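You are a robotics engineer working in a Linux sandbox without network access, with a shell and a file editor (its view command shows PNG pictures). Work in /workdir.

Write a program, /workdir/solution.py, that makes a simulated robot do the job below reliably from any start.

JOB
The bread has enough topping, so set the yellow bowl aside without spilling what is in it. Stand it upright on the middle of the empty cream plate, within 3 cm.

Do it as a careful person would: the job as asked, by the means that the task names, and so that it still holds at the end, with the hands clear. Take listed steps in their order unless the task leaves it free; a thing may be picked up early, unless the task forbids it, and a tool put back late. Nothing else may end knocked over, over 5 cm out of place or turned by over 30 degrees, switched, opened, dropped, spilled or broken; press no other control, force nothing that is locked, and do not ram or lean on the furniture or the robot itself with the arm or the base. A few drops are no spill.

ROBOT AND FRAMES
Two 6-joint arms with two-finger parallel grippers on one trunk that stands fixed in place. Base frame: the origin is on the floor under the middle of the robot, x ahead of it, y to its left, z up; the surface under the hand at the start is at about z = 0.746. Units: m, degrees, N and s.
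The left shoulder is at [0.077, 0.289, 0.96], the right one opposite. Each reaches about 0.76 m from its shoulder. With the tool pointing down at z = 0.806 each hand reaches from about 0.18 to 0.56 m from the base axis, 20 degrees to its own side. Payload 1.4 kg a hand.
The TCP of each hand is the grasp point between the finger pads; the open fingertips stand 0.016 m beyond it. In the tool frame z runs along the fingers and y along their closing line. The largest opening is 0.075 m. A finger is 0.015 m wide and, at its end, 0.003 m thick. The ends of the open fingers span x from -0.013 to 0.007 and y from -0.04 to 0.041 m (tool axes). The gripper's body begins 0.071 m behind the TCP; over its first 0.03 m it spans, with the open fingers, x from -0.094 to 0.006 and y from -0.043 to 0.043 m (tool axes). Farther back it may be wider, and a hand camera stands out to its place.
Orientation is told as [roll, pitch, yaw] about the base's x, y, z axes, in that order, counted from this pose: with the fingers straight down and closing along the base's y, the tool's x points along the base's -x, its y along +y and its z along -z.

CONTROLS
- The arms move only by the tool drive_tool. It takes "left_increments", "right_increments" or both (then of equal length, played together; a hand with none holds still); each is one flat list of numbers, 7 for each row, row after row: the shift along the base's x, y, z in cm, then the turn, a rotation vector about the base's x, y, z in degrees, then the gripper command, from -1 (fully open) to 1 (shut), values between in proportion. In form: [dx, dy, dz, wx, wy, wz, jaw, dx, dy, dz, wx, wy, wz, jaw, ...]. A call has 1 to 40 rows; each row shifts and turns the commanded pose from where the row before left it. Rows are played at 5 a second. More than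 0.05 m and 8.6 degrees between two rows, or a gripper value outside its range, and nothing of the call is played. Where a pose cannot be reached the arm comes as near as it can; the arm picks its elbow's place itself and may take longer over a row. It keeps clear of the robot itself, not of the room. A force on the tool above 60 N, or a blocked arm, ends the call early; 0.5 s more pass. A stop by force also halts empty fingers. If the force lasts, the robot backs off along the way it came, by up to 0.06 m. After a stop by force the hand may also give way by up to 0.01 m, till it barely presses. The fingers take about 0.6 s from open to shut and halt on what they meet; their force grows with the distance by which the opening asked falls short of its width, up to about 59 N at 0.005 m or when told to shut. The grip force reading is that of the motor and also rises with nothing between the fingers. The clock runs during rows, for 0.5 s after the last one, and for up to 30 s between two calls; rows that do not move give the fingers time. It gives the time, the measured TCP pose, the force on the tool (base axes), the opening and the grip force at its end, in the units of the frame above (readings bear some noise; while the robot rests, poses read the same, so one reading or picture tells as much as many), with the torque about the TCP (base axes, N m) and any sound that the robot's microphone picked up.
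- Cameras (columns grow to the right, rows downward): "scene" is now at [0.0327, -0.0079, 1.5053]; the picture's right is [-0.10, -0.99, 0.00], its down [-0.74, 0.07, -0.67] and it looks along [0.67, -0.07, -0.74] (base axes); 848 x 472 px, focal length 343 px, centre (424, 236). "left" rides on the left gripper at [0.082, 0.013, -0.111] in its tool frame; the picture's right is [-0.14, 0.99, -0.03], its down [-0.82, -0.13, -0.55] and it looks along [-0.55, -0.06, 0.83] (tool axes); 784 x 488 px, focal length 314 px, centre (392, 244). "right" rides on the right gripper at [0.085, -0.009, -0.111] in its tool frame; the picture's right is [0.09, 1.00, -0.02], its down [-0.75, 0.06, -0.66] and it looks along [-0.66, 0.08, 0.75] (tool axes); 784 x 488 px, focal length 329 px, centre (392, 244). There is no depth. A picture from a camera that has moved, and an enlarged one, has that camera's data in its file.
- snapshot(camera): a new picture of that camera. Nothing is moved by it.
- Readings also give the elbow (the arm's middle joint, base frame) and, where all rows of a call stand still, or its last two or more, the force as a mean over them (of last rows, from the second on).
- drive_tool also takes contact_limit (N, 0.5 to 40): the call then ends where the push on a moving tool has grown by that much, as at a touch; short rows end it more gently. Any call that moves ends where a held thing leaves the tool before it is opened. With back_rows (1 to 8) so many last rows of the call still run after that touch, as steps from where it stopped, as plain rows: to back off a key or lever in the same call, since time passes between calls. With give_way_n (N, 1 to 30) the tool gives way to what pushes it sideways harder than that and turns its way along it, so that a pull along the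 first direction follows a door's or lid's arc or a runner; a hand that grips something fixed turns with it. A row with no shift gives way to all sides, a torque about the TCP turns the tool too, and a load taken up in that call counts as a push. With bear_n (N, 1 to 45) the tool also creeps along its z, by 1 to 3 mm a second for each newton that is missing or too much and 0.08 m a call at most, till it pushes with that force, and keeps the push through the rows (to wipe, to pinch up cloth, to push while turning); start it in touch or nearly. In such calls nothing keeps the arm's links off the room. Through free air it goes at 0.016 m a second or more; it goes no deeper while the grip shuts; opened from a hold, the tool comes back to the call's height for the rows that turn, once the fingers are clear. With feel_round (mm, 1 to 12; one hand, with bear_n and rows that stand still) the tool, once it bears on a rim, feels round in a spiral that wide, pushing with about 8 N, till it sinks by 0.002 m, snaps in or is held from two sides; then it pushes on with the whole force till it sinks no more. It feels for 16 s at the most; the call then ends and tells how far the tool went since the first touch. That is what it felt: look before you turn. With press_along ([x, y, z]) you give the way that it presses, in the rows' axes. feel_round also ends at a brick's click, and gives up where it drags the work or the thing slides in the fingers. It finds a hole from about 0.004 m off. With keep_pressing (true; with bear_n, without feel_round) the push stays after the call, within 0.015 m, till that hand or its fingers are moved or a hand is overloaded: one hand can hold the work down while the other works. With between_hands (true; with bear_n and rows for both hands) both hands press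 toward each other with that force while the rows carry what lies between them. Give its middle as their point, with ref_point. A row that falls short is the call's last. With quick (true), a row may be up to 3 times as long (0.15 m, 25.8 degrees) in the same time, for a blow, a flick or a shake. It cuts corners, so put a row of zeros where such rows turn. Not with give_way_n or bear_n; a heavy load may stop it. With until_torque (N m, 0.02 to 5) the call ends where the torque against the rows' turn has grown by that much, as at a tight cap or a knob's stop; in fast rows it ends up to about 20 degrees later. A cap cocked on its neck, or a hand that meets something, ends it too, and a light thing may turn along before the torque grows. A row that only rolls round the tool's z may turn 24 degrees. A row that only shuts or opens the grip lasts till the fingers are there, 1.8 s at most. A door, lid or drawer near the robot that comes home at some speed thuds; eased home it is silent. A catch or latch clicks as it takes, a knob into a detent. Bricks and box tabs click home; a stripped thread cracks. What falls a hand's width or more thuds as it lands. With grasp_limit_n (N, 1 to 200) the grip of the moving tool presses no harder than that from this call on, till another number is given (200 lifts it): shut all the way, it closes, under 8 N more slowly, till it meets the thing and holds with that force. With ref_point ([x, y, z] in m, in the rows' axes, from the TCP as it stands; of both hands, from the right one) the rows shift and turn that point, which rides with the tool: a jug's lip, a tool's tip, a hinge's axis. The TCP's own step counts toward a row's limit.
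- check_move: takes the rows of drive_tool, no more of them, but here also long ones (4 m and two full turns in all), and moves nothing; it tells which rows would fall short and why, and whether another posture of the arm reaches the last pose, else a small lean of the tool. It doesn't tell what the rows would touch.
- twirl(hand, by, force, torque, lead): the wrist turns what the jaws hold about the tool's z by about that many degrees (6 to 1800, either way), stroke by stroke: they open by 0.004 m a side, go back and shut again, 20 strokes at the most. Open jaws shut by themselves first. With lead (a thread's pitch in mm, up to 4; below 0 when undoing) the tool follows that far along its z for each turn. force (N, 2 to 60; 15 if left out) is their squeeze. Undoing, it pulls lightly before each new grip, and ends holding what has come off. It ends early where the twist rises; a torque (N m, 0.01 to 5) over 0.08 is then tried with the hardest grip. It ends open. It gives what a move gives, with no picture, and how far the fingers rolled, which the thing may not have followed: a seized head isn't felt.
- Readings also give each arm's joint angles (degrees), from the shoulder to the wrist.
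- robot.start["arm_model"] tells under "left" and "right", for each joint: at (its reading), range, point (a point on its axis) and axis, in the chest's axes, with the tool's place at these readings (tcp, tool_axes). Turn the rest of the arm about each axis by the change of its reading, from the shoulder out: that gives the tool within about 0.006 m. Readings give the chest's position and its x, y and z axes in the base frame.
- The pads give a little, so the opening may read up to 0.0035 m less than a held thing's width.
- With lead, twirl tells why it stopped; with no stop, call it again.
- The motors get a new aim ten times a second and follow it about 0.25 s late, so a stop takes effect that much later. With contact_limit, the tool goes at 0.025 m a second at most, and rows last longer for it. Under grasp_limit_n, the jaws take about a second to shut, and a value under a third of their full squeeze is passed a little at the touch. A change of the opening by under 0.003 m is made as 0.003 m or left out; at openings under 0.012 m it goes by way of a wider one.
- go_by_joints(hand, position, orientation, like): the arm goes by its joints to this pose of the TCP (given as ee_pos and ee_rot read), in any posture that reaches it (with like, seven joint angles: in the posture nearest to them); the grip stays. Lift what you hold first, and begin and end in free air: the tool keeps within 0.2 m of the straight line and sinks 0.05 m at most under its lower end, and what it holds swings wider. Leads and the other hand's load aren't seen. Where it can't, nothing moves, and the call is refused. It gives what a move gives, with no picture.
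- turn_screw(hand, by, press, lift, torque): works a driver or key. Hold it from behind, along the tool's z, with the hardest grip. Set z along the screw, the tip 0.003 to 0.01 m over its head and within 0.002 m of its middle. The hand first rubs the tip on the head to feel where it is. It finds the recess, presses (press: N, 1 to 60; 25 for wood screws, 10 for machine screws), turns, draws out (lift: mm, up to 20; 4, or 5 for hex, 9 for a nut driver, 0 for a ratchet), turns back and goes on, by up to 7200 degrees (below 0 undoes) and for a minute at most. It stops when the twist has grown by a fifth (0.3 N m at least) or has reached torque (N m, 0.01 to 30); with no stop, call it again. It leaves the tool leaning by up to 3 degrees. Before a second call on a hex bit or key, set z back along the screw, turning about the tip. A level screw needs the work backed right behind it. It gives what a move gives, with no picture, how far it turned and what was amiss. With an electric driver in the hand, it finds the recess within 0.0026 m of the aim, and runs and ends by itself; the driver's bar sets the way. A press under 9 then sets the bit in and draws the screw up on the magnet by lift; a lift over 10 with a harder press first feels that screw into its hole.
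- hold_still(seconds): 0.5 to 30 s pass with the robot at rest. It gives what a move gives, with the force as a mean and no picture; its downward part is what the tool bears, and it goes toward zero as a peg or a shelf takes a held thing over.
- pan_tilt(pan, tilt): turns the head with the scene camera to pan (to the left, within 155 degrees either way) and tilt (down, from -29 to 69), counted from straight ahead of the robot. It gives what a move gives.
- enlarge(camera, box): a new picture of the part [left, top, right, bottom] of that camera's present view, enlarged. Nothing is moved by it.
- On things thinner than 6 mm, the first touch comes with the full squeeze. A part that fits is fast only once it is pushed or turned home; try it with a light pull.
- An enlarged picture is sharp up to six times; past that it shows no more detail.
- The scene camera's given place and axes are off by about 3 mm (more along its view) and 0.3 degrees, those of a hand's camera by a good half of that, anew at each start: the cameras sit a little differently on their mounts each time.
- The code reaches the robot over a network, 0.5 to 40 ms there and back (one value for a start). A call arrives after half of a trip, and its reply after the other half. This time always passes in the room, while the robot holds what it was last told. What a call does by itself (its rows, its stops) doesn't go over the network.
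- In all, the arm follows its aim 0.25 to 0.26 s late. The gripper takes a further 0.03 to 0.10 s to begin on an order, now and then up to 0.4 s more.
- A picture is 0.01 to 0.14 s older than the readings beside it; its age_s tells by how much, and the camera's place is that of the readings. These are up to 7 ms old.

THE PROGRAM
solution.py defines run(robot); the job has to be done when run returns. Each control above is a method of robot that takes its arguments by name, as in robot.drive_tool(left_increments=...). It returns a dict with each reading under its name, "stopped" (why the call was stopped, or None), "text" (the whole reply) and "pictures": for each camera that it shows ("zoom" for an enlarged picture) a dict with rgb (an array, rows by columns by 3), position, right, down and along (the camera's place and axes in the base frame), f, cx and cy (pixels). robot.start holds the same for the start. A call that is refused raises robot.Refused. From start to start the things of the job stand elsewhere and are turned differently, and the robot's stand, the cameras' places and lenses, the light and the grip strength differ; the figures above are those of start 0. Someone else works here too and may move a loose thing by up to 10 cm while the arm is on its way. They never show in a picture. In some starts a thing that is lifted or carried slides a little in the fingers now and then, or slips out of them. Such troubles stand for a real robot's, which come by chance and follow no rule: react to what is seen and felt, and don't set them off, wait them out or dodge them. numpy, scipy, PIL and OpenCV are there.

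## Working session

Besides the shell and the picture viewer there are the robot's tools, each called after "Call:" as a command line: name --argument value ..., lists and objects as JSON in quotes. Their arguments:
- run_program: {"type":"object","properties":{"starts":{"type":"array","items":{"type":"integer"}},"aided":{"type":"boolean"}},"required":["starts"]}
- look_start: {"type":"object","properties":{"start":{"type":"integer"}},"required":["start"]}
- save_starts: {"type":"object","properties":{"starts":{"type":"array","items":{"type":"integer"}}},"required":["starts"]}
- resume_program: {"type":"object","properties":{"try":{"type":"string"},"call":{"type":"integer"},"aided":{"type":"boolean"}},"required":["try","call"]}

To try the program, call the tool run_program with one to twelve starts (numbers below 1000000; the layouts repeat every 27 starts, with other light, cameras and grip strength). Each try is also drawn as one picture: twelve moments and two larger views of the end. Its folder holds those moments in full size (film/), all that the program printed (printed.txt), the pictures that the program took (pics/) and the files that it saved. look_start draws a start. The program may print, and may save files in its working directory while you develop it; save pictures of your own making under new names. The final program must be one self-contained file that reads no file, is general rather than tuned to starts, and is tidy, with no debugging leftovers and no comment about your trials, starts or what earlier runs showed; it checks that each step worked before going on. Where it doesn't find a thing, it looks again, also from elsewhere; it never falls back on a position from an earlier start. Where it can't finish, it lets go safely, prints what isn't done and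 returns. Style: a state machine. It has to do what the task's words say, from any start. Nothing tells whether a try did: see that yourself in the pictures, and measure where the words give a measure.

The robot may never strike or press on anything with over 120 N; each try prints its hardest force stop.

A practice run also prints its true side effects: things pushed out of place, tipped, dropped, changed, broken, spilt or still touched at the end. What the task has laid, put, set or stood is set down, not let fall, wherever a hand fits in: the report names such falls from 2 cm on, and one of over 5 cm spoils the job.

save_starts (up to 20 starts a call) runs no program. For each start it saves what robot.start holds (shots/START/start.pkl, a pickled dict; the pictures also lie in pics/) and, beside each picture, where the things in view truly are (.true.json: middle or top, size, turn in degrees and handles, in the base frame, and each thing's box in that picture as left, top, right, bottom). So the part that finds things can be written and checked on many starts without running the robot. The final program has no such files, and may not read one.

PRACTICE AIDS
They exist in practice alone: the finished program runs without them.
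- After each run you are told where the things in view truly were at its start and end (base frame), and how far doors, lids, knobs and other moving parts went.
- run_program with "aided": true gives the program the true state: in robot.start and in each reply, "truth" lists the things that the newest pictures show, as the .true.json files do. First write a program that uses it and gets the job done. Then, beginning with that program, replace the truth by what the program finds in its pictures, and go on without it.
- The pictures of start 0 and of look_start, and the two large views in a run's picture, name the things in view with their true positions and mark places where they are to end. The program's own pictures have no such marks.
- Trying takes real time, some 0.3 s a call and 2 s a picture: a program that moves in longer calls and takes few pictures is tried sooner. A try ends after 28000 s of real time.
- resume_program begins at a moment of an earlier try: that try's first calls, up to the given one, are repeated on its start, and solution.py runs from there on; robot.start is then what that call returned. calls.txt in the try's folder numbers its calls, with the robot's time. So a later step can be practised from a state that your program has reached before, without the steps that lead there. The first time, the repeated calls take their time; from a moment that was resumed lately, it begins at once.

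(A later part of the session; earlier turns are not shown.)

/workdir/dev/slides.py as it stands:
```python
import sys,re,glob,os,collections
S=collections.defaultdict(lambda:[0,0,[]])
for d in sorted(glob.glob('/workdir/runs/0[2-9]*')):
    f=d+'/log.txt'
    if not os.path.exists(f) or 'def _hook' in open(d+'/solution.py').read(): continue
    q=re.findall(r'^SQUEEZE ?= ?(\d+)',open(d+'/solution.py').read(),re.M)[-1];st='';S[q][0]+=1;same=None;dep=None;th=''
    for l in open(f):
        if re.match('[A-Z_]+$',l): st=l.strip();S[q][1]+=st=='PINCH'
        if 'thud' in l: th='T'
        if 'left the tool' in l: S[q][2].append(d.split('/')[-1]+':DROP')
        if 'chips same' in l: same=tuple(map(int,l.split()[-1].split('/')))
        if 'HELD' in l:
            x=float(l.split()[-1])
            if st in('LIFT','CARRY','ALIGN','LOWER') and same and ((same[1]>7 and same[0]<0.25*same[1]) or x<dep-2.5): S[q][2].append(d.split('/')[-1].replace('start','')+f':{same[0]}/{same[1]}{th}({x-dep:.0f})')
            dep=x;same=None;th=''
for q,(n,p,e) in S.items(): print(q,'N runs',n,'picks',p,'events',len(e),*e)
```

Call:
run_program --starts '[8,10,46,30,39,60,61,62,66,41,115,116]' --aided true

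```text
start 8: the program ran to its end; ended at 61 s after 52 calls; force stops 0; side effects: none; picture: runs/043_start8/film.png
truly, at the start (base frame, m): yellow bowl middle [0.557, -0.059, 0.777], turned 45.0 degrees; plate middle [0.561, 0.158, 0.761], turned 154.0 degrees; chocolate chip middle [0.537, -0.083, 0.762], turned 101.0 degrees; chocolate chip middle [0.544, -0.046, 0.761], turned -14.0 degrees; chocolate chip middle [0.557, -0.081, 0.761], turned 110.0 degrees; chocolate chip middle [0.558, -0.063, 0.761], turned -44.0 degrees; chocolate chip middle [0.556, -0.05, 0.761], turned 41.0 degrees; chocolate chip middle [0.568, -0.086, 0.762], turned 85.0 degrees; chocolate chip middle [0.571, -0.059, 0.761], turned 103.0 degrees; chocolate chip middle [0.581, -0.065, 0.771], turned -159.0 degrees; chocolate chip middle [0.577, -0.079, 0.761], turned -51.0 degrees; chocolate chip middle [0.572, -0.044, 0.761], turned 6.0 degrees; chocolate chip middle [0.583, -0.074, 0.765], turned 117.0 degrees; chocolate chip middle [0.58, -0.05, 0.764], turned -69.0 degrees; chocolate chip middle [0.591, -0.064, 0.774], turned 109.0 degrees; chocolate chip middle [0.59, -0.078, 0.768], turned 8.0 degrees
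truly, at the end (base frame, m): yellow bowl middle [0.562, 0.161, 0.787], turned 49.0 degrees; plate middle [0.561, 0.158, 0.761], turned 154.0 degrees; pink bowl middle [0.562, 0.672, 0.777], turned -65.0 degrees
The bowl stands 21.7 cm from the plate's middle.
The bowl stands 0.6 cm from the plate's middle.
Done: the bowl stands upright on the middle of the plate, and no spill is seen.

start 10: the program ran to its end; ended at 112 s after 94 calls; force stops 0; side effects: none; picture: runs/043_start10/film.png
truly, at the start (base frame, m): yellow bowl middle [0.54, -0.081, 0.772], turned -166.0 degrees; plate middle [0.677, 0.199, 0.756], turned -104.0 degrees; chocolate chip middle [0.513, -0.059, 0.769], turned -101.0 degrees; chocolate chip middle [0.522, -0.063, 0.766], turned -10.0 degrees; chocolate chip middle [0.544, -0.052, 0.757], turned -126.0 degrees; chocolate chip middle [0.551, -0.061, 0.757], turned -101.0 degrees; chocolate chip middle [0.536, -0.089, 0.756], turned -170.0 degrees; chocolate chip middle [0.569, -0.07, 0.757], turned -109.0 degrees; chocolate chip middle [0.545, -0.099, 0.756], turned 135.0 degrees
truly, at the end (base frame, m): yellow bowl middle [0.683, 0.204, 0.782], turned 55.0 degrees; plate middle [0.677, 0.199, 0.756], turned -104.0 degrees
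The bowl stands 31.1 cm from the plate's middle.
The bowl stands 30.3 cm from the plate's middle.
The bowl stands 0.9 cm from the plate's middle.
Done: the bowl stands upright on the middle of the plate, and no spill is seen.

start 46: the program ran to its end; ended at 104 s after 90 calls; force stops 0; side effects: none; picture: runs/043_start46/film.png
truly, at the start (base frame, m): yellow bowl middle [0.615, -0.142, 0.775], turned 35.0 degrees; plate middle [0.535, 0.166, 0.759], turned -39.0 degrees; chocolate chip middle [0.612, -0.164, 0.76], turned 100.0 degrees; chocolate chip middle [0.616, -0.146, 0.759], turned -54.0 degrees; chocolate chip middle [0.617, -0.133, 0.759], turned 31.0 degrees; chocolate chip middle [0.622, -0.17, 0.76], turned 74.0 degrees; chocolate chip middle [0.63, -0.144, 0.759], turned 93.0 degrees; chocolate chip middle [0.632, -0.165, 0.76], turned -61.0 degrees; chocolate chip middle [0.638, -0.153, 0.769], turned -169.0 degrees; chocolate chip middle [0.639, -0.161, 0.764], turned 106.0 degrees; chocolate chip middle [0.633, -0.13, 0.759], turned -4.0 degrees; chocolate chip middle [0.636, -0.149, 0.759], turned -5.0 degrees; chocolate chip middle [0.64, -0.137, 0.762], turned -80.0 degrees; chocolate chip middle [0.648, -0.153, 0.773], turned 99.0 degrees; chocolate chip middle [0.645, -0.167, 0.767], turned -2.0 degrees; chocolate chip middle [0.646, -0.13, 0.76], turned 103.0 degrees
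truly, at the end (base frame, m): yellow bowl middle [0.54, 0.168, 0.785], turned 60.0 degrees; plate middle [0.535, 0.166, 0.759], turned -39.0 degrees; chocolate chip middle [0.539, 0.183, 0.77], turned 4.0 degrees
The bowl stands 31.5 cm from the plate's middle.
The bowl stands 21.6 cm from the plate's middle.
The bowl stands 0.4 cm from the plate's middle.
Done: the bowl stands upright on the middle of the plate, and no spill is seen.

start 30: the program ran to its end; ended at 147 s after 127 calls; force stops 0; side effects: chip bowl was pushed out of place; chip bowl was pushed out of place; chip bowl was pushed out of place; picture: runs/043_start30/film.png
truly, at the start (base frame, m): yellow bowl middle [0.564, -0.134, 0.777], turned -151.0 degrees; plate middle [0.622, 0.206, 0.761], turned -67.0 degrees; chocolate chip middle [0.56, -0.105, 0.762], turned -111.0 degrees; chocolate chip middle [0.569, -0.112, 0.762], turned -86.0 degrees; chocolate chip middle [0.589, -0.116, 0.762], turned -94.0 degrees
truly, at the end (base frame, m): yellow bowl middle [0.633, 0.2, 0.787], turned 53.0 degrees; plate middle [0.622, 0.206, 0.761], turned -67.0 degrees
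The bowl stands 34.4 cm from the plate's middle.
The bowl stands 28.8 cm from the plate's middle.
The bowl has slid in the fingers; it is set down for a new hold.
The bowl stands 19.8 cm from the plate's middle.
The bowl stands 1.4 cm from the plate's middle.
Not fully done: the bowl is in place, but 2 chip(s) seem spilled.

start 39: the program ran to its end; ended at 99 s after 89 calls; force stops 0; side effects: none; picture: runs/043_start39/film.png
truly, at the start (base frame, m): yellow bowl middle [0.507, -0.279, 0.785], turned 9.0 degrees; plate middle [0.532, 0.157, 0.769], turned 163.0 degrees; chocolate chip middle [0.5, -0.307, 0.77], turned 48.0 degrees; chocolate chip middle [0.512, -0.307, 0.769], turned -87.0 degrees; chocolate chip middle [0.523, -0.315, 0.776], turned -28.0 degrees; chocolate chip middle [0.519, -0.307, 0.773], turned 80.0 degrees; chocolate chip middle [0.523, -0.299, 0.779], turned 165.0 degrees; chocolate chip middle [0.532, -0.303, 0.782], turned 73.0 degrees; chocolate chip middle [0.519, -0.287, 0.769], turned 67.0 degrees; chocolate chip middle [0.535, -0.295, 0.769], turned -71.0 degrees; chocolate chip middle [0.531, -0.286, 0.772], turned -106.0 degrees; chocolate chip middle [0.528, -0.276, 0.769], turned -30.0 degrees; chocolate chip middle [0.54, -0.282, 0.77], turned 77.0 degrees
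truly, at the end (base frame, m): yellow bowl middle [0.538, 0.156, 0.795], turned 65.0 degrees; plate middle [0.538, 0.155, 0.769], turned 163.0 degrees; pink bowl middle [0.613, 0.575, 0.785], turned -65.0 degrees; chocolate chip middle [0.52, 0.164, 0.78], turned 6.0 degrees
The bowl stands 43.4 cm from the plate's middle.
The bowl stands 25.8 cm from the plate's middle.
The bowl stands 0.1 cm from the plate's middle.
Done: the bowl stands upright on the middle of the plate, and no spill is seen.

start 60: the program ran to its end; ended at 67 s after 52 calls; force stops 0; side effects: none; picture: runs/043_start60/film.png
truly, at the start (base frame, m): yellow bowl middle [0.535, -0.277, 0.772], turned 151.0 degrees; plate middle [0.599, 0.022, 0.757], turned -177.0 degrees; chocolate chip middle [0.526, -0.292, 0.757], turned 92.0 degrees; chocolate chip middle [0.545, -0.293, 0.756], turned 151.0 degrees
truly, at the end (base frame, m): yellow bowl middle [0.601, 0.016, 0.782], turned 89.0 degrees; plate middle [0.599, 0.022, 0.757], turned -177.0 degrees
The bowl stands 30.5 cm from the plate's middle.
The bowl stands 0.9 cm from the plate's middle.
Done: the bowl stands upright on the middle of the plate, and no spill is seen.

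start 61: the program ran to its end; ended at 116 s after 94 calls; force stops 0; side effects: none; picture: runs/043_start61/film.png
truly, at the start (base frame, m): yellow bowl middle [0.524, -0.278, 0.773], turned -135.0 degrees; plate middle [0.638, 0.091, 0.758], turned 76.0 degrees; chocolate chip middle [0.537, -0.29, 0.758], turned 166.0 degrees
truly, at the end (base frame, m): yellow bowl middle [0.639, 0.09, 0.784], turned 74.0 degrees; plate middle [0.638, 0.091, 0.758], turned 76.0 degrees; pink bowl middle [0.608, 0.584, 0.773], turned -76.0 degrees
The bowl stands 38.6 cm from the plate's middle.
The bowl stands 26.7 cm from the plate's middle.
The bowl stands 0.5 cm from the plate's middle.
Done: the bowl stands upright on the middle of the plate, and no spill is seen.

start 62: the program ran to its end; ended at 57 s after 51 calls; force stops 0; side effects: none; picture: runs/043_start62/film.png
truly, at the start (base frame, m): yellow bowl middle [0.557, -0.059, 0.777], turned 45.0 degrees; plate middle [0.561, 0.158, 0.761], turned 154.0 degrees; chocolate chip middle [0.572, -0.044, 0.761], turned 6.0 degrees; chocolate chip middle [0.537, -0.083, 0.762], turned 101.0 degrees; chocolate chip middle [0.571, -0.059, 0.761], turned 103.0 degrees
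truly, at the end (base frame, m): yellow bowl middle [0.57, 0.155, 0.787], turned 56.0 degrees; plate middle [0.561, 0.158, 0.761], turned 154.0 degrees; pink bowl middle [0.562, 0.672, 0.777], turned -65.0 degrees
The bowl stands 21.7 cm from the plate's middle.
The bowl stands 1.2 cm from the plate's middle.
Done: the bowl stands upright on the middle of the plate, and no spill is seen.

start 66: the program ran to its end; ended at 105 s after 90 calls; force stops 0; side effects: none; picture: runs/043_start66/film.png
truly, at the start (base frame, m): yellow bowl middle [0.507, -0.279, 0.785], turned 9.0 degrees; plate middle [0.532, 0.157, 0.769], turned 163.0 degrees; chocolate chip middle [0.477, -0.287, 0.77], turned 65.0 degrees; chocolate chip middle [0.489, -0.272, 0.769], turned 9.0 degrees; chocolate chip middle [0.504, -0.261, 0.769], turned -51.0 degrees; chocolate chip middle [0.494, -0.298, 0.769], turned 74.0 degrees; chocolate chip middle [0.506, -0.283, 0.769], turned -80.0 degrees; chocolate chip middle [0.5, -0.307, 0.77], turned 48.0 degrees; chocolate chip middle [0.512, -0.272, 0.769], turned 5.0 degrees; chocolate chip middle [0.523, -0.299, 0.779], turned 165.0 degrees; chocolate chip middle [0.519, -0.287, 0.769], turned 67.0 degrees; chocolate chip middle [0.512, -0.307, 0.769], turned -87.0 degrees; chocolate chip middle [0.519, -0.307, 0.773], turned 80.0 degrees; chocolate chip middle [0.532, -0.303, 0.782], turned 73.0 degrees; chocolate chip middle [0.523, -0.315, 0.776], turned -28.0 degrees; chocolate chip middle [0.523, -0.295, 0.769], turned -32.0 degrees
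truly, at the end (base frame, m): yellow bowl middle [0.531, 0.158, 0.795], turned 53.0 degrees; plate middle [0.536, 0.156, 0.769], turned 163.0 degrees; pink bowl middle [0.613, 0.575, 0.785], turned -65.0 degrees; chocolate chip middle [0.517, 0.169, 0.78], turned -5.0 degrees; chocolate chip middle [0.538, 0.183, 0.78], turned 18.0 degrees
The bowl stands 43.6 cm from the plate's middle.
The bowl stands 26.1 cm from the plate's middle.
The bowl stands 0.3 cm from the plate's middle.
Done: the bowl stands upright on the middle of the plate, and no spill is seen.

start 41: the program ran to its end; ended at 59 s after 52 calls; force stops 0; side effects: none; picture: runs/043_start41/film.png
truly, at the start (base frame, m): yellow bowl middle [0.568, -0.051, 0.778], turned -9.0 degrees; plate middle [0.497, 0.227, 0.763], turned -144.0 degrees; chocolate chip middle [0.566, -0.055, 0.763], turned -97.0 degrees; chocolate chip middle [0.577, -0.063, 0.763], turned 49.0 degrees; chocolate chip middle [0.589, -0.055, 0.763], turned -47.0 degrees; chocolate chip middle [0.553, -0.076, 0.764], turned 31.0 degrees; chocolate chip middle [0.715, 0.054, 0.78], turned -164.0 degrees; chocolate chip middle [0.589, -0.065, 0.766], turned -123.0 degrees
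truly, at the end (base frame, m): yellow bowl middle [0.504, 0.219, 0.789], turned 35.0 degrees; plate middle [0.503, 0.226, 0.763], turned -145.0 degrees; chocolate chip middle [0.502, 0.229, 0.773], turned -21.0 degrees; chocolate chip middle [0.494, 0.211, 0.773], turned 37.0 degrees; chocolate chip middle [0.522, 0.239, 0.774], turned 11.0 degrees; chocolate chip middle [0.512, 0.222, 0.773], turned 2.0 degrees; chocolate chip middle [0.522, 0.227, 0.773], turned 180.0 degrees; chocolate chip middle [0.531, 0.235, 0.774], turned -152.0 degrees; chocolate chip middle [0.493, 0.194, 0.774], turned 94.0 degrees; chocolate chip middle [0.511, 0.209, 0.773], turned -41.0 degrees; chocolate chip middle [0.503, 0.2, 0.774], turned 66.0 degrees; chocolate chip middle [0.52, 0.216, 0.774], turned -143.0 degrees; chocolate chip middle [0.536, 0.226, 0.774], turned 31.0 degrees; chocolate chip middle [0.529, 0.217, 0.774], turned -46.0 degrees; chocolate chip middle [0.52, 0.206, 0.773], turned -71.0 degrees; chocolate chip middle [0.504, 0.19, 0.774], turned 84.0 degrees
The bowl stands 28.6 cm from the plate's middle.
The bowl stands 0.7 cm from the plate's middle.
Done: the bowl stands upright on the middle of the plate, and no spill is seen.

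start 115: the program ran to its end; ended at 114 s after 93 calls; force stops 0; side effects: none; picture: runs/043_start115/film.png
truly, at the start (base frame, m): yellow bowl middle [0.524, -0.278, 0.773], turned -135.0 degrees; plate middle [0.638, 0.091, 0.758], turned 76.0 degrees; chocolate chip middle [0.537, -0.29, 0.758], turned 166.0 degrees; chocolate chip middle [0.512, -0.251, 0.758], turned -95.0 degrees; chocolate chip middle [0.523, -0.255, 0.758], turned -70.0 degrees
truly, at the end (base frame, m): yellow bowl middle [0.641, 0.09, 0.784], turned 73.0 degrees; plate middle [0.638, 0.091, 0.758], turned 76.0 degrees; pink bowl middle [0.608, 0.584, 0.773], turned -76.0 degrees
The bowl stands 38.5 cm from the plate's middle.
The bowl stands 27.0 cm from the plate's middle.
The bowl stands 0.6 cm from the plate's middle.
Done: the bowl stands upright on the middle of the plate, and no spill is seen.

start 116: the program ran to its end; ended at 54 s after 50 calls; force stops 0; side effects: none; picture: runs/043_start116/film.png
truly, at the start (base frame, m): yellow bowl middle [0.557, -0.059, 0.777], turned 45.0 degrees; plate middle [0.561, 0.158, 0.761], turned 154.0 degrees; chocolate chip middle [0.572, -0.044, 0.761], turned 6.0 degrees; chocolate chip middle [0.558, -0.063, 0.761], turned -44.0 degrees; chocolate chip middle [0.585, -0.042, 0.762], turned 114.0 degrees; chocolate chip middle [0.58, -0.05, 0.764], turned -69.0 degrees; chocolate chip middle [0.537, -0.083, 0.762], turned 101.0 degrees; chocolate chip middle [0.557, -0.081, 0.761], turned 110.0 degrees; chocolate chip middle [0.568, -0.086, 0.762], turned 85.0 degrees
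truly, at the end (base frame, m): yellow bowl middle [0.565, 0.166, 0.787], turned 58.0 degrees; plate middle [0.561, 0.158, 0.761], turned 154.0 degrees; pink bowl middle [0.562, 0.672, 0.777], turned -65.0 degrees
The bowl stands 21.7 cm from the plate's middle.
The bowl stands 1.0 cm from the plate's middle.
Done: the bowl stands upright on the middle of the plate, and no spill is seen.
```

```bash
cd /workdir && python3 dev/slides.py; grep -n "" runs/043_start30/log.txt | sed -n '85,175p' | cut -c1-230
```

```text
30 N runs 74 picks 114 events 41 024_0:9/14(-3) 024_5:12/13(-4) 025_3:9/9(-9) 025_7:4/4(-6) 025_7:4/4(-3) 025_8:0/14(-0) 025_8:14/14(-3) 026_10:5/5(-5) 026_10:0/9(-3) 026_10:11/11(-7) 026_10:8/14(-6) 026_11:10/10(-10) 026_12:0/14(-2) 026_27:14/14(-3) 026_28:14/14(-9) 026_30:10/10(-4) 026_30:0/11(-2) 026_30:11/11(-9) 026_32:12/14(-3) 026_34:3/3(-8) 026_35:14/14(-3) 028_39:0/14(-1) 028_56:2/14(-1) 028_60:2/13T(-4) 028_61:0/14(-1) 031_60:0/12(-1) 031_61:5/5(-3) 031_61:5/7(-4) 031_62:0/14(0) 031_66:1/14(-1) 031_92:12/14(-3) 034_301:0/14(1) 034_301:0/14(-2) 037_18:2/14(-1) 038_116:0/14(-1) 038_18:13/14(-4) 038_41:0/11(-1) 038_46:0/14T(0) 039_115:0/13(0) 039_115:12/14(-3) 039_46:1/14T(-3)
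15 N runs 15 picks 24 events 8 041_10:0/7(-4) 041_10:7/14(-5) 041_39:13/14(-3) 041_39:0/14(-2) 041_41:10/11(-4) 041_61:1/11(-2) 041_66:1/14(-2) 041_8:14/14(-3)
11 N runs 12 picks 25 events 10 042_start10:DROP 042_115:10/10(-3) 042_39:1/14(-1) 042_start41:DROP 042_41:0/12(0) 042_start46:DROP 042_start66:DROP 042_start66:DROP 042_start8:DROP 042_8:14/14(-3)
20 N runs 12 picks 20 events 9 043_10:9/11(-4) 043_10:0/13(-2) 043_115:3/6(-4) 043_30:4/6(-3) 043_30:0/14T(-12) 043_41:3/14(-1) 043_46:0/14(-2) 043_61:11/12(-4) 043_62:2/14(0)
85:  #45 enlarge scene |  bowl [489, -50, 777] t0 y118.0 | plate [622, 206, 761] t0 y-67.0
86:      plate_rims [623, 206, 773] t0.3 s1.00/1.00
87:PLAN
88:   PLAN left Grip(side=1, around=90, swing=22) put 22 place [623, 206, 766] True table 0.7555 heap [4, 22, 0]
89:APPROACH
90:  #46 67.9 l n33 p [420, -83, 873] lag [0, -1, 5] F [-3, 5, 0] gap 0.0301 0.1 q [52, 54, 104, 7] 
91:  #47 snapshot left |  bowl [489, -50, 777] t0 y118.0 | plate [622, 206, 761] t0 y-67.0
92:      chips same 9/14
93:      find_bowl [484, -59, 807] t3.9 s0.92/0.96
94:  #48 69.7 l n6 p [426, -93, 839] lag [0, -2, 3] F [5, -6, 1] gap 0.0301 0.0 q [60, 43, 103, 6] 
95:  #49 snapshot left |  bowl [489, -50, 777] t0 y118.0 | plate [622, 206, 761] t0 y-67.0
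96:      chips same 14/14
97:      find_bowl [483, -55, 808] t0.3 s0.92/0.94
98:  #50 71.9 l n8 p [446, -96, 795] lag [-3, 0, 4] F [-6, 5, 0] gap 0.0301 0.0 q [57, 38, 103, 5] 
99:  #51 72.8 l n2 p [448, -96, 792] lag [-2, 1, 4] F [-5, 6, 1] gap 0.0301 0.0 q [56, 38, 103, 5] 
100:  #52 snapshot left |  bowl [489, -50, 777] t0 y118.0 | plate [622, 206, 761] t0 y-67.0
101:      chips same 12/14
102:      find_bowl [483, -56, 808] t0.4 s0.82/0.90
103:   SKEW [-1.7  3.   1.3] table 0.7576
104:PINCH
105:  #53 73.9 l n1 p [450, -99, 792] lag [0, -2, 5] F [0, 0, 1] gap 0.0211 0.0 q [55, 38, 102, 5] 
106:  #54 75.2 l n1 p [449, -97, 790] lag [-1, 0, 2] F [-9, 9, 1] gap 0.0121 0.1 q [56, 38, 102, 5] 
107:  #55 76.7 l n4 p [450, -98, 790] lag [0, -1, 3] F [3, -4, 2] gap 0.0057 18.0 q [56, 38, 102, 5] 
108:  #56 snapshot left |  bowl [491, -52, 777] t0 y116.0 | plate [622, 206, 761] t0 y-67.0
109:      chips same 14/14
110:      find_bowl [485, -58, 809] t0.3 s0.78/0.80
111:   HELD [-4, 55, -6] [-0.38  0.2  -0.9 ] depth 18.4
112:CARRY
113:  #57 78.7 l n7 p [446, -94, 815] lag [-4, 5, -15] F [2, 0, -3] gap 0.0055 16.3 q [52, 44, 102, 5] 
114:  #58 79.6 l n2 p [445, -94, 824] lag [-5, 4, -13] F [1, -1, -3] gap 0.0055 16.3 q [51, 46, 102, 5] 
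115:  #59 snapshot left |  bowl [489, -49, 807] t4 y113.0 | plate [622, 206, 761] t0 y-67.0
116:      chips same 10/12
117:      find_bowl [482, -57, 841] t4.0 s0.78/0.79
118:   HELD [-6, 55, -4] [-0.39  0.25 -0.89] depth 19.6
119:CARRY
120:  #60 84.5 l n21 p [472, 43, 820] lag [-4, 1, -9] F [3, -2, -1] gap 0.0037 18.3 q [90, 30, 70, -66]  heard: thud
121:  #61 snapshot left |  bowl [530, 28, 798] t5 y55.0 | plate [622, 206, 761] t0 y-67.0
122:      chips same 0/14
123:      find_bowl [526, 32, 831] t4.5 s0.81/0.82
124:   HELD [-3, 56, 3] [-0.33  0.18 -0.93] depth 7.8
125:CARRY
126:   HELD [-3, 56, 3] [-0.33  0.18 -0.93] depth 7.8
127:LOWER
128:  #62 85.9 l n4 p [470, 43, 812] lag [-3, 2, 0] F [-5, 2, 0] gap 0.0037 18.5 q [84, 36, 72, -66] 
129:  #63 snapshot left |  bowl [528, 31, 788] t3 y55.0 | plate [622, 206, 761] t0 y-67.0
130:      chips same 14/14
131:      find_bowl [525, 31, 819] t0.6 s0.83/0.82
132:  #64 86.7 l n1 p [473, 41, 809] lag [-4, 3, 0] F [-5, 3, -2] gap 0.0037 18.6 q [83, 36, 72, -66] 
133:   HELD [-3, 56, 4] [-0.33  0.18 -0.93] depth 7.6
134:TOUCH_DOWN
135:  #65 87.4 l n1 p [473, 41, 806] lag [-4, 3, 0] F [-5, 4, 0] gap 0.0037 17.6 q [83, 36, 72, -66] 
136:  #66 88.1 l n1 p [473, 41, 804] lag [-4, 3, 1] F [-3, 2, 1] gap 0.0037 17.9 q [83, 36, 72, -66] 
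137:  #67 88.8 l n1 p [475, 40, 803] lag [-2, 2, 3] F [-2, 1, 1] gap 0.0037 18.5 q [83, 36, 72, -66] 
138:  #68 89.5 l n1 p [477, 39, 802] lag [0, 0, 5] F [1, 0, 1] gap 0.0037 17.7 q [83, 35, 72, -66] 
139:  #69 90.2 l n1 p [478, 38, 801] lag [1, -1, 7] F [0, 1, 2] gap 0.0037 18.7 q [83, 34, 72, -66] 
140:  #70 90.9 l n1 p [480, 37, 800] lag [3, -2, 9] F [2, -1, 2] gap 0.0037 18.4 q [83, 34, 72, -66] 
141:  #71 91.7 l n1 p [481, 36, 800] lag [4, -2, 12] F [0, 0, 3] gap 0.0037 17.9 q [83, 33, 72, -66] 
142:  #72 92.6 l n2 p [481, 36, 800] lag [4, -2, 4] F [-2, 0, 1] gap 0.0037 18.1 q [83, 33, 72, -66] 
143:   HELD [-3, 56, 4] [-0.33  0.18 -0.93] depth 7.6
144:RELEASE
145:  #73 93.7 l n2 p [479, 37, 800] lag [2, -2, 3] F [-1, 1, 1] gap 0.0128 0.1 q [83, 34, 72, -66] 
146:  #74 94.6 l n2 p [477, 38, 800] lag [0, 0, 4] F [-4, 3, 1] gap 0.0229 0.0 q [82, 35, 72, -66] 
147:WITHDRAW
148:  #75 snapshot left |  bowl [541, 24, 777] t0 y56.0 | plate [622, 206, 761] t0 y-67.0
149:      chips same 13/13
150:      find_bowl [536, 23, 808] t2.7 s0.87/0.91
151:  #76 95.9 l n3 p [481, 40, 812] lag [-2, 0, -1] F [-6, 4, 0] gap 0.0229 0.1 q [80, 39, 72, -67] 
152:  #77 97.2 l n4 p [478, 49, 835] lag [-2, -1, -6] F [3, -2, -1] gap 0.0229 0.1 q [79, 43, 72, -68] 
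153:  #78 98.3 l n3 p [475, 52, 873] lag [-4, 1, -9] F [-2, 0, -2] gap 0.0229 0.2 q [75, 50, 72, -68] 
154:SURVEY
155:  #79 103.8 l n25 p [249, 458, 979] lag [-1, -2, -1] F [-4, -4, -4] gap 0.0229 0.0 q [104, 74, 86, -36] 
156:  #80 snapshot scene |  bowl [541, 24, 777] t0 y56.0 | plate [622, 206, 761] t0 y-67.0
157:      find_bowl [537, 25, 814] t1.7 s1.00/1.00
158:  #81 enlarge scene |  bowl [541, 24, 777] t0 y56.0 | plate [622, 206, 761] t0 y-67.0
159:      find_bowl [543, 25, 804] t0.1 s0.91/1.00
160:  #82 enlarge scene |  bowl [541, 24, 777] t0 y56.0 | plate [622, 206, 761] t0 y-67.0
161:      plate_rims [624, 207, 772] t0.3 s0.83/1.00
162:  #83 enlarge scene |  bowl [541, 24, 777] t0 y56.0 | plate [622, 206, 761] t0 y-67.0
163:      plate_rims [623, 206, 773] t0.2 s1.00/1.00
164:PLAN
165:   PLAN left Grip(side=1, around=30, swing=15) put 15 place [623, 206, 768] True table 0.7576 heap [21, 8, 0]
166:APPROACH
167:  #84 111.2 l n26 p [472, 50, 873] lag [0, 2, 3] F [-3, 2, 0] gap 0.0308 0.0 q [78, 45, 80, -56] 
168:  #85 snapshot left |  bowl [541, 24, 777] t0 y56.0 | plate [622, 206, 761] t0 y-67.0
169:      chips same 10/14
170:      find_bowl [540, 25, 808] t2.3 s0.87/0.94
171:  #86 113.0 l n6 p [475, 36, 843] lag [1, -1, 7] F [3, -3, 2] gap 0.0308 0.1 q [81, 38, 82, -56] 
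172:  #87 113.9 l n2 p [475, 37, 839] lag [1, -1, 8] F [0, 0, 1] gap 0.0308 0.1 q [82, 37, 82, -56] 
173:  #88 snapshot left |  bowl [541, 24, 777] t0 y56.0 | plate [622, 206, 761] t0 y-67.0
174:      chips same 14/14
175:      find_bowl [537, 24, 807] t0.3 s0.90/0.93
```

View /workdir/runs/043_start30/film.png

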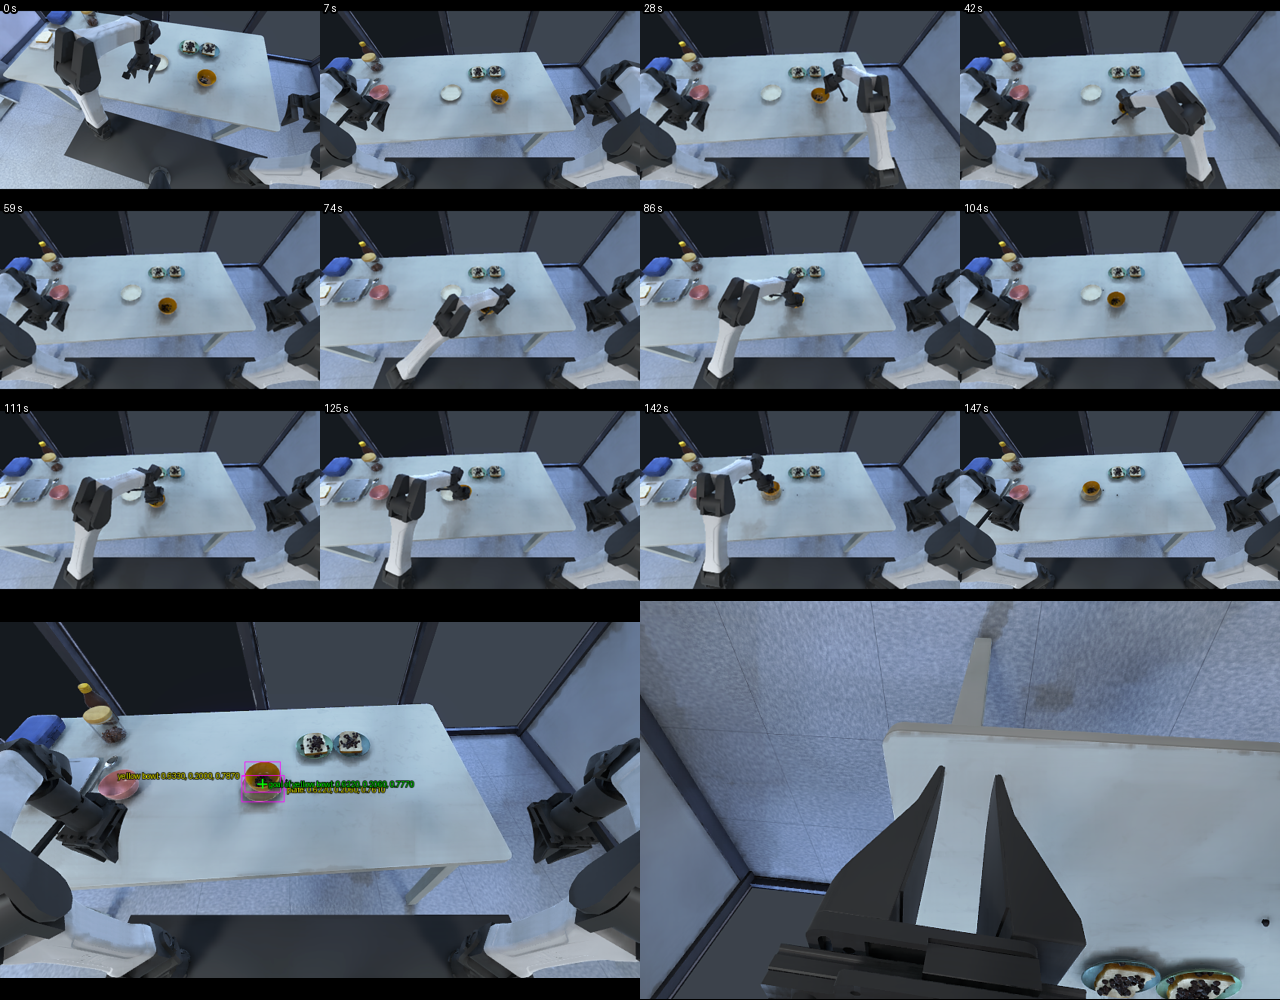

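Call:
run_program --starts '[0,3,7,11,12,18,28,34,56,92,301,27]' --aided true

```text
start 0: the program ran to its end; ended at 69 s after 50 calls; force stops 0; side effects: none; picture: runs/044_start0/film.png
truly, at the start (base frame, m): yellow bowl middle [0.645, -0.184, 0.771], turned 133.0 degrees; plate middle [0.603, 0.014, 0.756], turned -97.0 degrees; chocolate chip middle [0.651, -0.15, 0.769], turned -162.0 degrees; chocolate chip middle [0.652, -0.16, 0.765], turned -70.0 degrees; chocolate chip middle [0.65, -0.202, 0.755], turned 133.0 degrees
truly, at the end (base frame, m): yellow bowl middle [0.604, 0.014, 0.781], turned 111.0 degrees; plate middle [0.603, 0.014, 0.756], turned -97.0 degrees
The bowl stands 20.2 cm from the plate's middle.
The bowl stands 0.3 cm from the plate's middle.
Done: the bowl stands upright on the middle of the plate, and no spill is seen.

start 3: the program ran to its end; ended at 113 s after 93 calls; force stops 0; side effects: none; picture: runs/044_start3/film.png
truly, at the start (base frame, m): yellow bowl middle [0.564, -0.134, 0.777], turned -151.0 degrees; plate middle [0.622, 0.206, 0.761], turned -67.0 degrees; chocolate chip middle [0.569, -0.112, 0.762], turned -86.0 degrees
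truly, at the end (base frame, m): yellow bowl middle [0.628, 0.194, 0.787], turned 91.0 degrees; plate middle [0.625, 0.206, 0.761], turned -68.0 degrees
The bowl stands 34.5 cm from the plate's middle.
The bowl stands 29.1 cm from the plate's middle.
The bowl stands 1.2 cm from the plate's middle.
Done: the bowl stands upright on the middle of the plate, and no spill is seen.

start 7: the program ran to its end; ended at 115 s after 94 calls; force stops 0; side effects: none; picture: runs/044_start7/film.png
truly, at the start (base frame, m): yellow bowl middle [0.524, -0.278, 0.773], turned -135.0 degrees; plate middle [0.638, 0.091, 0.758], turned 76.0 degrees; chocolate chip middle [0.537, -0.29, 0.758], turned 166.0 degrees; chocolate chip middle [0.512, -0.251, 0.758], turned -95.0 degrees; chocolate chip middle [0.523, -0.255, 0.758], turned -70.0 degrees
truly, at the end (base frame, m): yellow bowl middle [0.636, 0.086, 0.784], turned 77.0 degrees; plate middle [0.64, 0.091, 0.758], turned 76.0 degrees; pink bowl middle [0.608, 0.584, 0.773], turned -76.0 degrees
The bowl stands 38.5 cm from the plate's middle.
The bowl stands 26.5 cm from the plate's middle.
The bowl stands 0.4 cm from the plate's middle.
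Done: the bowl stands upright on the middle of the plate, and no spill is seen.

start 11: the program ran to its end; ended at 55 s after 50 calls; force stops 0; side effects: none; picture: runs/044_start11/film.png
truly, at the start (base frame, m): yellow bowl middle [0.515, -0.135, 0.783], turned 15.0 degrees; plate middle [0.531, 0.13, 0.768], turned -71.0 degrees; chocolate chip middle [0.51, -0.118, 0.768], turned -44.0 degrees; chocolate chip middle [0.519, -0.127, 0.768], turned 12.0 degrees
truly, at the end (base frame, m): yellow bowl middle [0.533, 0.131, 0.794], turned 23.0 degrees; plate middle [0.531, 0.13, 0.768], turned -71.0 degrees; pink bowl middle [0.614, 0.64, 0.783], turned -74.0 degrees
The bowl stands 26.5 cm from the plate's middle.
The bowl stands 0.6 cm from the plate's middle.
Done: the bowl stands upright on the middle of the plate, and no spill is seen.

start 12: the program ran to its end; ended at 99 s after 87 calls; force stops 0; side effects: none; picture: runs/044_start12/film.png
truly, at the start (base frame, m): yellow bowl middle [0.507, -0.279, 0.785], turned 9.0 degrees; plate middle [0.532, 0.157, 0.769], turned 163.0 degrees; chocolate chip middle [0.494, -0.298, 0.769], turned 74.0 degrees; chocolate chip middle [0.523, -0.315, 0.776], turned -28.0 degrees; chocolate chip middle [0.512, -0.307, 0.769], turned -87.0 degrees; chocolate chip middle [0.519, -0.307, 0.773], turned 80.0 degrees; chocolate chip middle [0.523, -0.299, 0.779], turned 165.0 degrees; chocolate chip middle [0.532, -0.303, 0.782], turned 73.0 degrees; chocolate chip middle [0.506, -0.283, 0.769], turned -80.0 degrees; chocolate chip middle [0.523, -0.295, 0.769], turned -32.0 degrees; chocolate chip middle [0.519, -0.287, 0.769], turned 67.0 degrees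; chocolate chip middle [0.534, -0.304, 0.772], turned -171.0 degrees; chocolate chip middle [0.535, -0.295, 0.769], turned -71.0 degrees; chocolate chip middle [0.531, -0.286, 0.772], turned -106.0 degrees; chocolate chip middle [0.528, -0.276, 0.769], turned -30.0 degrees; chocolate chip middle [0.54, -0.282, 0.77], turned 77.0 degrees
truly, at the end (base frame, m): yellow bowl middle [0.543, 0.157, 0.795], turned 64.0 degrees; plate middle [0.539, 0.155, 0.769], turned 163.0 degrees; pink bowl middle [0.613, 0.575, 0.785], turned -65.0 degrees
The bowl stands 43.6 cm from the plate's middle.
The bowl stands 25.8 cm from the plate's middle.
The bowl stands 0.4 cm from the plate's middle.
Done: the bowl stands upright on the middle of the plate, and no spill is seen.

start 18: the program ran to its end; ended at 118 s after 95 calls; force stops 0; side effects: none; picture: runs/044_start18/film.png
truly, at the start (base frame, m): yellow bowl middle [0.663, -0.098, 0.766], turned 93.0 degrees; plate middle [0.567, 0.139, 0.75], turned -114.0 degrees; chocolate chip middle [0.662, -0.077, 0.75], turned 54.0 degrees; chocolate chip middle [0.667, -0.099, 0.75], turned 4.0 degrees; chocolate chip middle [0.669, -0.066, 0.751], turned 162.0 degrees; chocolate chip middle [0.672, -0.087, 0.75], turned 151.0 degrees; chocolate chip middle [0.68, -0.112, 0.751], turned 158.0 degrees; chocolate chip middle [0.684, -0.084, 0.76], turned -111.0 degrees
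truly, at the end (base frame, m): yellow bowl middle [0.572, 0.122, 0.776], turned 43.0 degrees; plate middle [0.567, 0.139, 0.75], turned -114.0 degrees
The bowl stands 25.5 cm from the plate's middle.
The bowl stands 20.5 cm from the plate's middle.
The bowl stands 1.8 cm from the plate's middle.
Done: the bowl stands upright on the middle of the plate, and no spill is seen.

start 28: the program ran to its end; ended at 61 s after 53 calls; force stops 0; side effects: none; picture: runs/044_start28/film.png
truly, at the start (base frame, m): yellow bowl middle [0.433, -0.141, 0.776], turned -28.0 degrees; plate middle [0.545, 0.195, 0.761], turned 9.0 degrees; chocolate chip middle [0.424, -0.179, 0.768], turned -65.0 degrees; chocolate chip middle [0.438, -0.175, 0.774], turned 36.0 degrees; chocolate chip middle [0.426, -0.171, 0.765], turned 43.0 degrees; chocolate chip middle [0.419, -0.166, 0.761], turned -124.0 degrees; chocolate chip middle [0.434, -0.167, 0.77], turned 128.0 degrees; chocolate chip middle [0.41, -0.16, 0.761], turned 11.0 degrees; chocolate chip middle [0.445, -0.171, 0.761], turned -108.0 degrees; chocolate chip middle [0.436, -0.163, 0.76], turned -68.0 degrees; chocolate chip middle [0.411, -0.148, 0.761], turned 37.0 degrees; chocolate chip middle [0.448, -0.161, 0.764], turned -143.0 degrees; chocolate chip middle [0.437, -0.155, 0.761], turned 30.0 degrees; chocolate chip middle [0.457, -0.163, 0.761], turned 40.0 degrees; chocolate chip middle [0.429, -0.144, 0.761], turned -117.0 degrees; chocolate chip middle [0.451, -0.151, 0.761], turned -67.0 degrees
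truly, at the end (base frame, m): yellow bowl middle [0.548, 0.194, 0.787], turned 15.0 degrees; plate middle [0.545, 0.195, 0.761], turned 9.0 degrees; chocolate chip middle [0.53, 0.199, 0.771], turned 15.0 degrees; chocolate chip middle [0.544, 0.211, 0.771], turned -44.0 degrees; pink bowl middle [0.568, 0.655, 0.776], turned -69.0 degrees; chocolate chip middle [0.52, 0.183, 0.772], turned 65.0 degrees; chocolate chip middle [0.553, 0.201, 0.771], turned 11.0 degrees; chocolate chip middle [0.549, 0.189, 0.771], turned -70.0 degrees; chocolate chip middle [0.537, 0.175, 0.772], turned 75.0 degrees; chocolate chip middle [0.561, 0.189, 0.771], turned 71.0 degrees
The bowl stands 35.4 cm from the plate's middle.
The bowl stands 0.7 cm from the plate's middle.
Done: the bowl stands upright on the middle of the plate, and no spill is seen.

start 34: the program ran to its end; ended at 114 s after 94 calls; force stops 0; side effects: none; picture: runs/044_start34/film.png
truly, at the start (base frame, m): yellow bowl middle [0.524, -0.278, 0.773], turned -135.0 degrees; plate middle [0.638, 0.091, 0.758], turned 76.0 degrees; chocolate chip middle [0.524, -0.286, 0.758], turned -139.0 degrees; chocolate chip middle [0.537, -0.29, 0.758], turned 166.0 degrees; chocolate chip middle [0.522, -0.274, 0.758], turned 136.0 degrees; chocolate chip middle [0.512, -0.251, 0.758], turned -95.0 degrees; chocolate chip middle [0.542, -0.273, 0.758], turned -135.0 degrees; chocolate chip middle [0.523, -0.255, 0.758], turned -70.0 degrees; chocolate chip middle [0.543, -0.254, 0.759], turned -79.0 degrees
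truly, at the end (base frame, m): yellow bowl middle [0.649, 0.09, 0.784], turned 76.0 degrees; plate middle [0.639, 0.091, 0.758], turned 76.0 degrees; pink bowl middle [0.608, 0.584, 0.773], turned -76.0 degrees
The bowl stands 38.6 cm from the plate's middle.
The bowl stands 26.8 cm from the plate's middle.
The bowl stands 1.3 cm from the plate's middle.
Done: the bowl stands upright on the middle of the plate, and no spill is seen.

start 56: the program ran to its end; ended at 112 s after 93 calls; force stops 0; side effects: chip bowl was pushed out of place; picture: runs/044_start56/film.png
truly, at the start (base frame, m): yellow bowl middle [0.523, -0.219, 0.766], turned -74.0 degrees; plate middle [0.571, 0.198, 0.751], turned 83.0 degrees; chocolate chip middle [0.502, -0.246, 0.764], turned -10.0 degrees; chocolate chip middle [0.506, -0.237, 0.76], turned 82.0 degrees; chocolate chip middle [0.52, -0.243, 0.753], turned 171.0 degrees; chocolate chip middle [0.516, -0.232, 0.751], turned -16.0 degrees; chocolate chip middle [0.529, -0.24, 0.751], turned -113.0 degrees; chocolate chip middle [0.519, -0.219, 0.751], turned -163.0 degrees; chocolate chip middle [0.531, -0.223, 0.75], turned -78.0 degrees; chocolate chip middle [0.512, -0.19, 0.752], turned -18.0 degrees; chocolate chip middle [0.528, -0.201, 0.75], turned -74.0 degrees; chocolate chip middle [0.541, -0.214, 0.751], turned -134.0 degrees
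truly, at the end (base frame, m): yellow bowl middle [0.577, 0.196, 0.777], turned 22.0 degrees; plate middle [0.571, 0.198, 0.751], turned 83.0 degrees
The bowl stands 41.9 cm from the plate's middle.
The bowl stands 31.3 cm from the plate's middle.
The bowl stands 1.0 cm from the plate's middle.
Done: the bowl stands upright on the middle of the plate, and no spill is seen.

start 92: the program ran to its end; ended at 52 s after 46 calls; force stops 0; side effects: none; picture: runs/044_start92/film.png
truly, at the start (base frame, m): yellow bowl middle [0.515, -0.135, 0.783], turned 15.0 degrees; plate middle [0.531, 0.13, 0.768], turned -71.0 degrees; chocolate chip middle [0.519, -0.128, 0.768], turned 12.0 degrees; chocolate chip middle [0.515, -0.139, 0.768], turned -73.0 degrees; chocolate chip middle [0.505, -0.155, 0.768], turned 80.0 degrees; chocolate chip middle [0.536, -0.13, 0.768], turned -23.0 degrees; chocolate chip middle [0.528, -0.142, 0.768], turned 73.0 degrees; chocolate chip middle [0.54, -0.139, 0.771], turned -99.0 degrees; chocolate chip middle [0.512, -0.164, 0.768], turned 55.0 degrees; chocolate chip middle [0.534, -0.153, 0.777], turned 172.0 degrees; chocolate chip middle [0.548, -0.134, 0.768], turned 84.0 degrees; chocolate chip middle [0.523, -0.163, 0.768], turned -80.0 degrees; chocolate chip middle [0.543, -0.156, 0.781], turned 80.0 degrees; chocolate chip middle [0.531, -0.161, 0.772], turned 87.0 degrees; chocolate chip middle [0.545, -0.148, 0.768], turned -64.0 degrees; chocolate chip middle [0.535, -0.168, 0.775], turned -21.0 degrees
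truly, at the end (base frame, m): yellow bowl middle [0.53, 0.134, 0.794], turned 45.0 degrees; plate middle [0.531, 0.13, 0.768], turned -71.0 degrees
The bowl stands 26.5 cm from the plate's middle.
The bowl stands 0.5 cm from the plate's middle.
Done: the bowl stands upright on the middle of the plate, and no spill is seen.

start 301: the program ran to its end; ended at 106 s after 89 calls; force stops 0; side effects: none; picture: runs/044_start301/film.png
truly, at the start (base frame, m): yellow bowl middle [0.476, -0.155, 0.776], turned -175.0 degrees; plate middle [0.624, 0.153, 0.76], turned 164.0 degrees; chocolate chip middle [0.453, -0.13, 0.773], turned -110.0 degrees; chocolate chip middle [0.462, -0.119, 0.767], turned 148.0 degrees; chocolate chip middle [0.45, -0.129, 0.763], turned 6.0 degrees; chocolate chip middle [0.458, -0.126, 0.761], turned 66.0 degrees; chocolate chip middle [0.461, -0.135, 0.77], turned -18.0 degrees; chocolate chip middle [0.473, -0.127, 0.76], turned 90.0 degrees; chocolate chip middle [0.461, -0.139, 0.76], turned 145.0 degrees; chocolate chip middle [0.484, -0.127, 0.761], turned -135.0 degrees; chocolate chip middle [0.464, -0.146, 0.76], turned -117.0 degrees; chocolate chip middle [0.49, -0.138, 0.76], turned -110.0 degrees; chocolate chip middle [0.477, -0.151, 0.76], turned 97.0 degrees; chocolate chip middle [0.478, -0.173, 0.76], turned 126.0 degrees; chocolate chip middle [0.471, -0.162, 0.76], turned -178.0 degrees; chocolate chip middle [0.506, -0.149, 0.761], turned -118.0 degrees
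truly, at the end (base frame, m): yellow bowl middle [0.621, 0.145, 0.786], turned 62.0 degrees; plate middle [0.624, 0.153, 0.76], turned 164.0 degrees; pink bowl middle [0.526, 0.651, 0.776], turned -91.0 degrees
The bowl stands 34.1 cm from the plate's middle.
The bowl stands 30.8 cm from the plate's middle.
The bowl stands 0.7 cm from the plate's middle.
Done: the bowl stands upright on the middle of the plate, and no spill is seen.

start 27: the program ran to its end; ended at 69 s after 50 calls; force stops 0; side effects: none; picture: runs/044_start27/film.png
truly, at the start (base frame, m): yellow bowl middle [0.645, -0.184, 0.771], turned 133.0 degrees; plate middle [0.603, 0.014, 0.756], turned -97.0 degrees; chocolate chip middle [0.645, -0.17, 0.755], turned -169.0 degrees; chocolate chip middle [0.651, -0.15, 0.769], turned -162.0 degrees; chocolate chip middle [0.652, -0.16, 0.765], turned -70.0 degrees; chocolate chip middle [0.649, -0.182, 0.755], turned 45.0 degrees; chocolate chip middle [0.649, -0.162, 0.755], turned 93.0 degrees; chocolate chip middle [0.65, -0.202, 0.755], turned 133.0 degrees; chocolate chip middle [0.65, -0.148, 0.759], turned -46.0 degrees; chocolate chip middle [0.666, -0.164, 0.756], turned 38.0 degrees; chocolate chip middle [0.669, -0.204, 0.756], turned -170.0 degrees; chocolate chip middle [0.668, -0.184, 0.756], turned -162.0 degrees; chocolate chip middle [0.672, -0.174, 0.756], turned 173.0 degrees
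truly, at the end (base frame, m): yellow bowl middle [0.606, 0.021, 0.781], turned 107.0 degrees; plate middle [0.604, 0.014, 0.756], turned -97.0 degrees
The bowl stands 20.2 cm from the plate's middle.
The bowl stands 0.8 cm from the plate's middle.
Done: the bowl stands upright on the middle of the plate, and no spill is seen.
```

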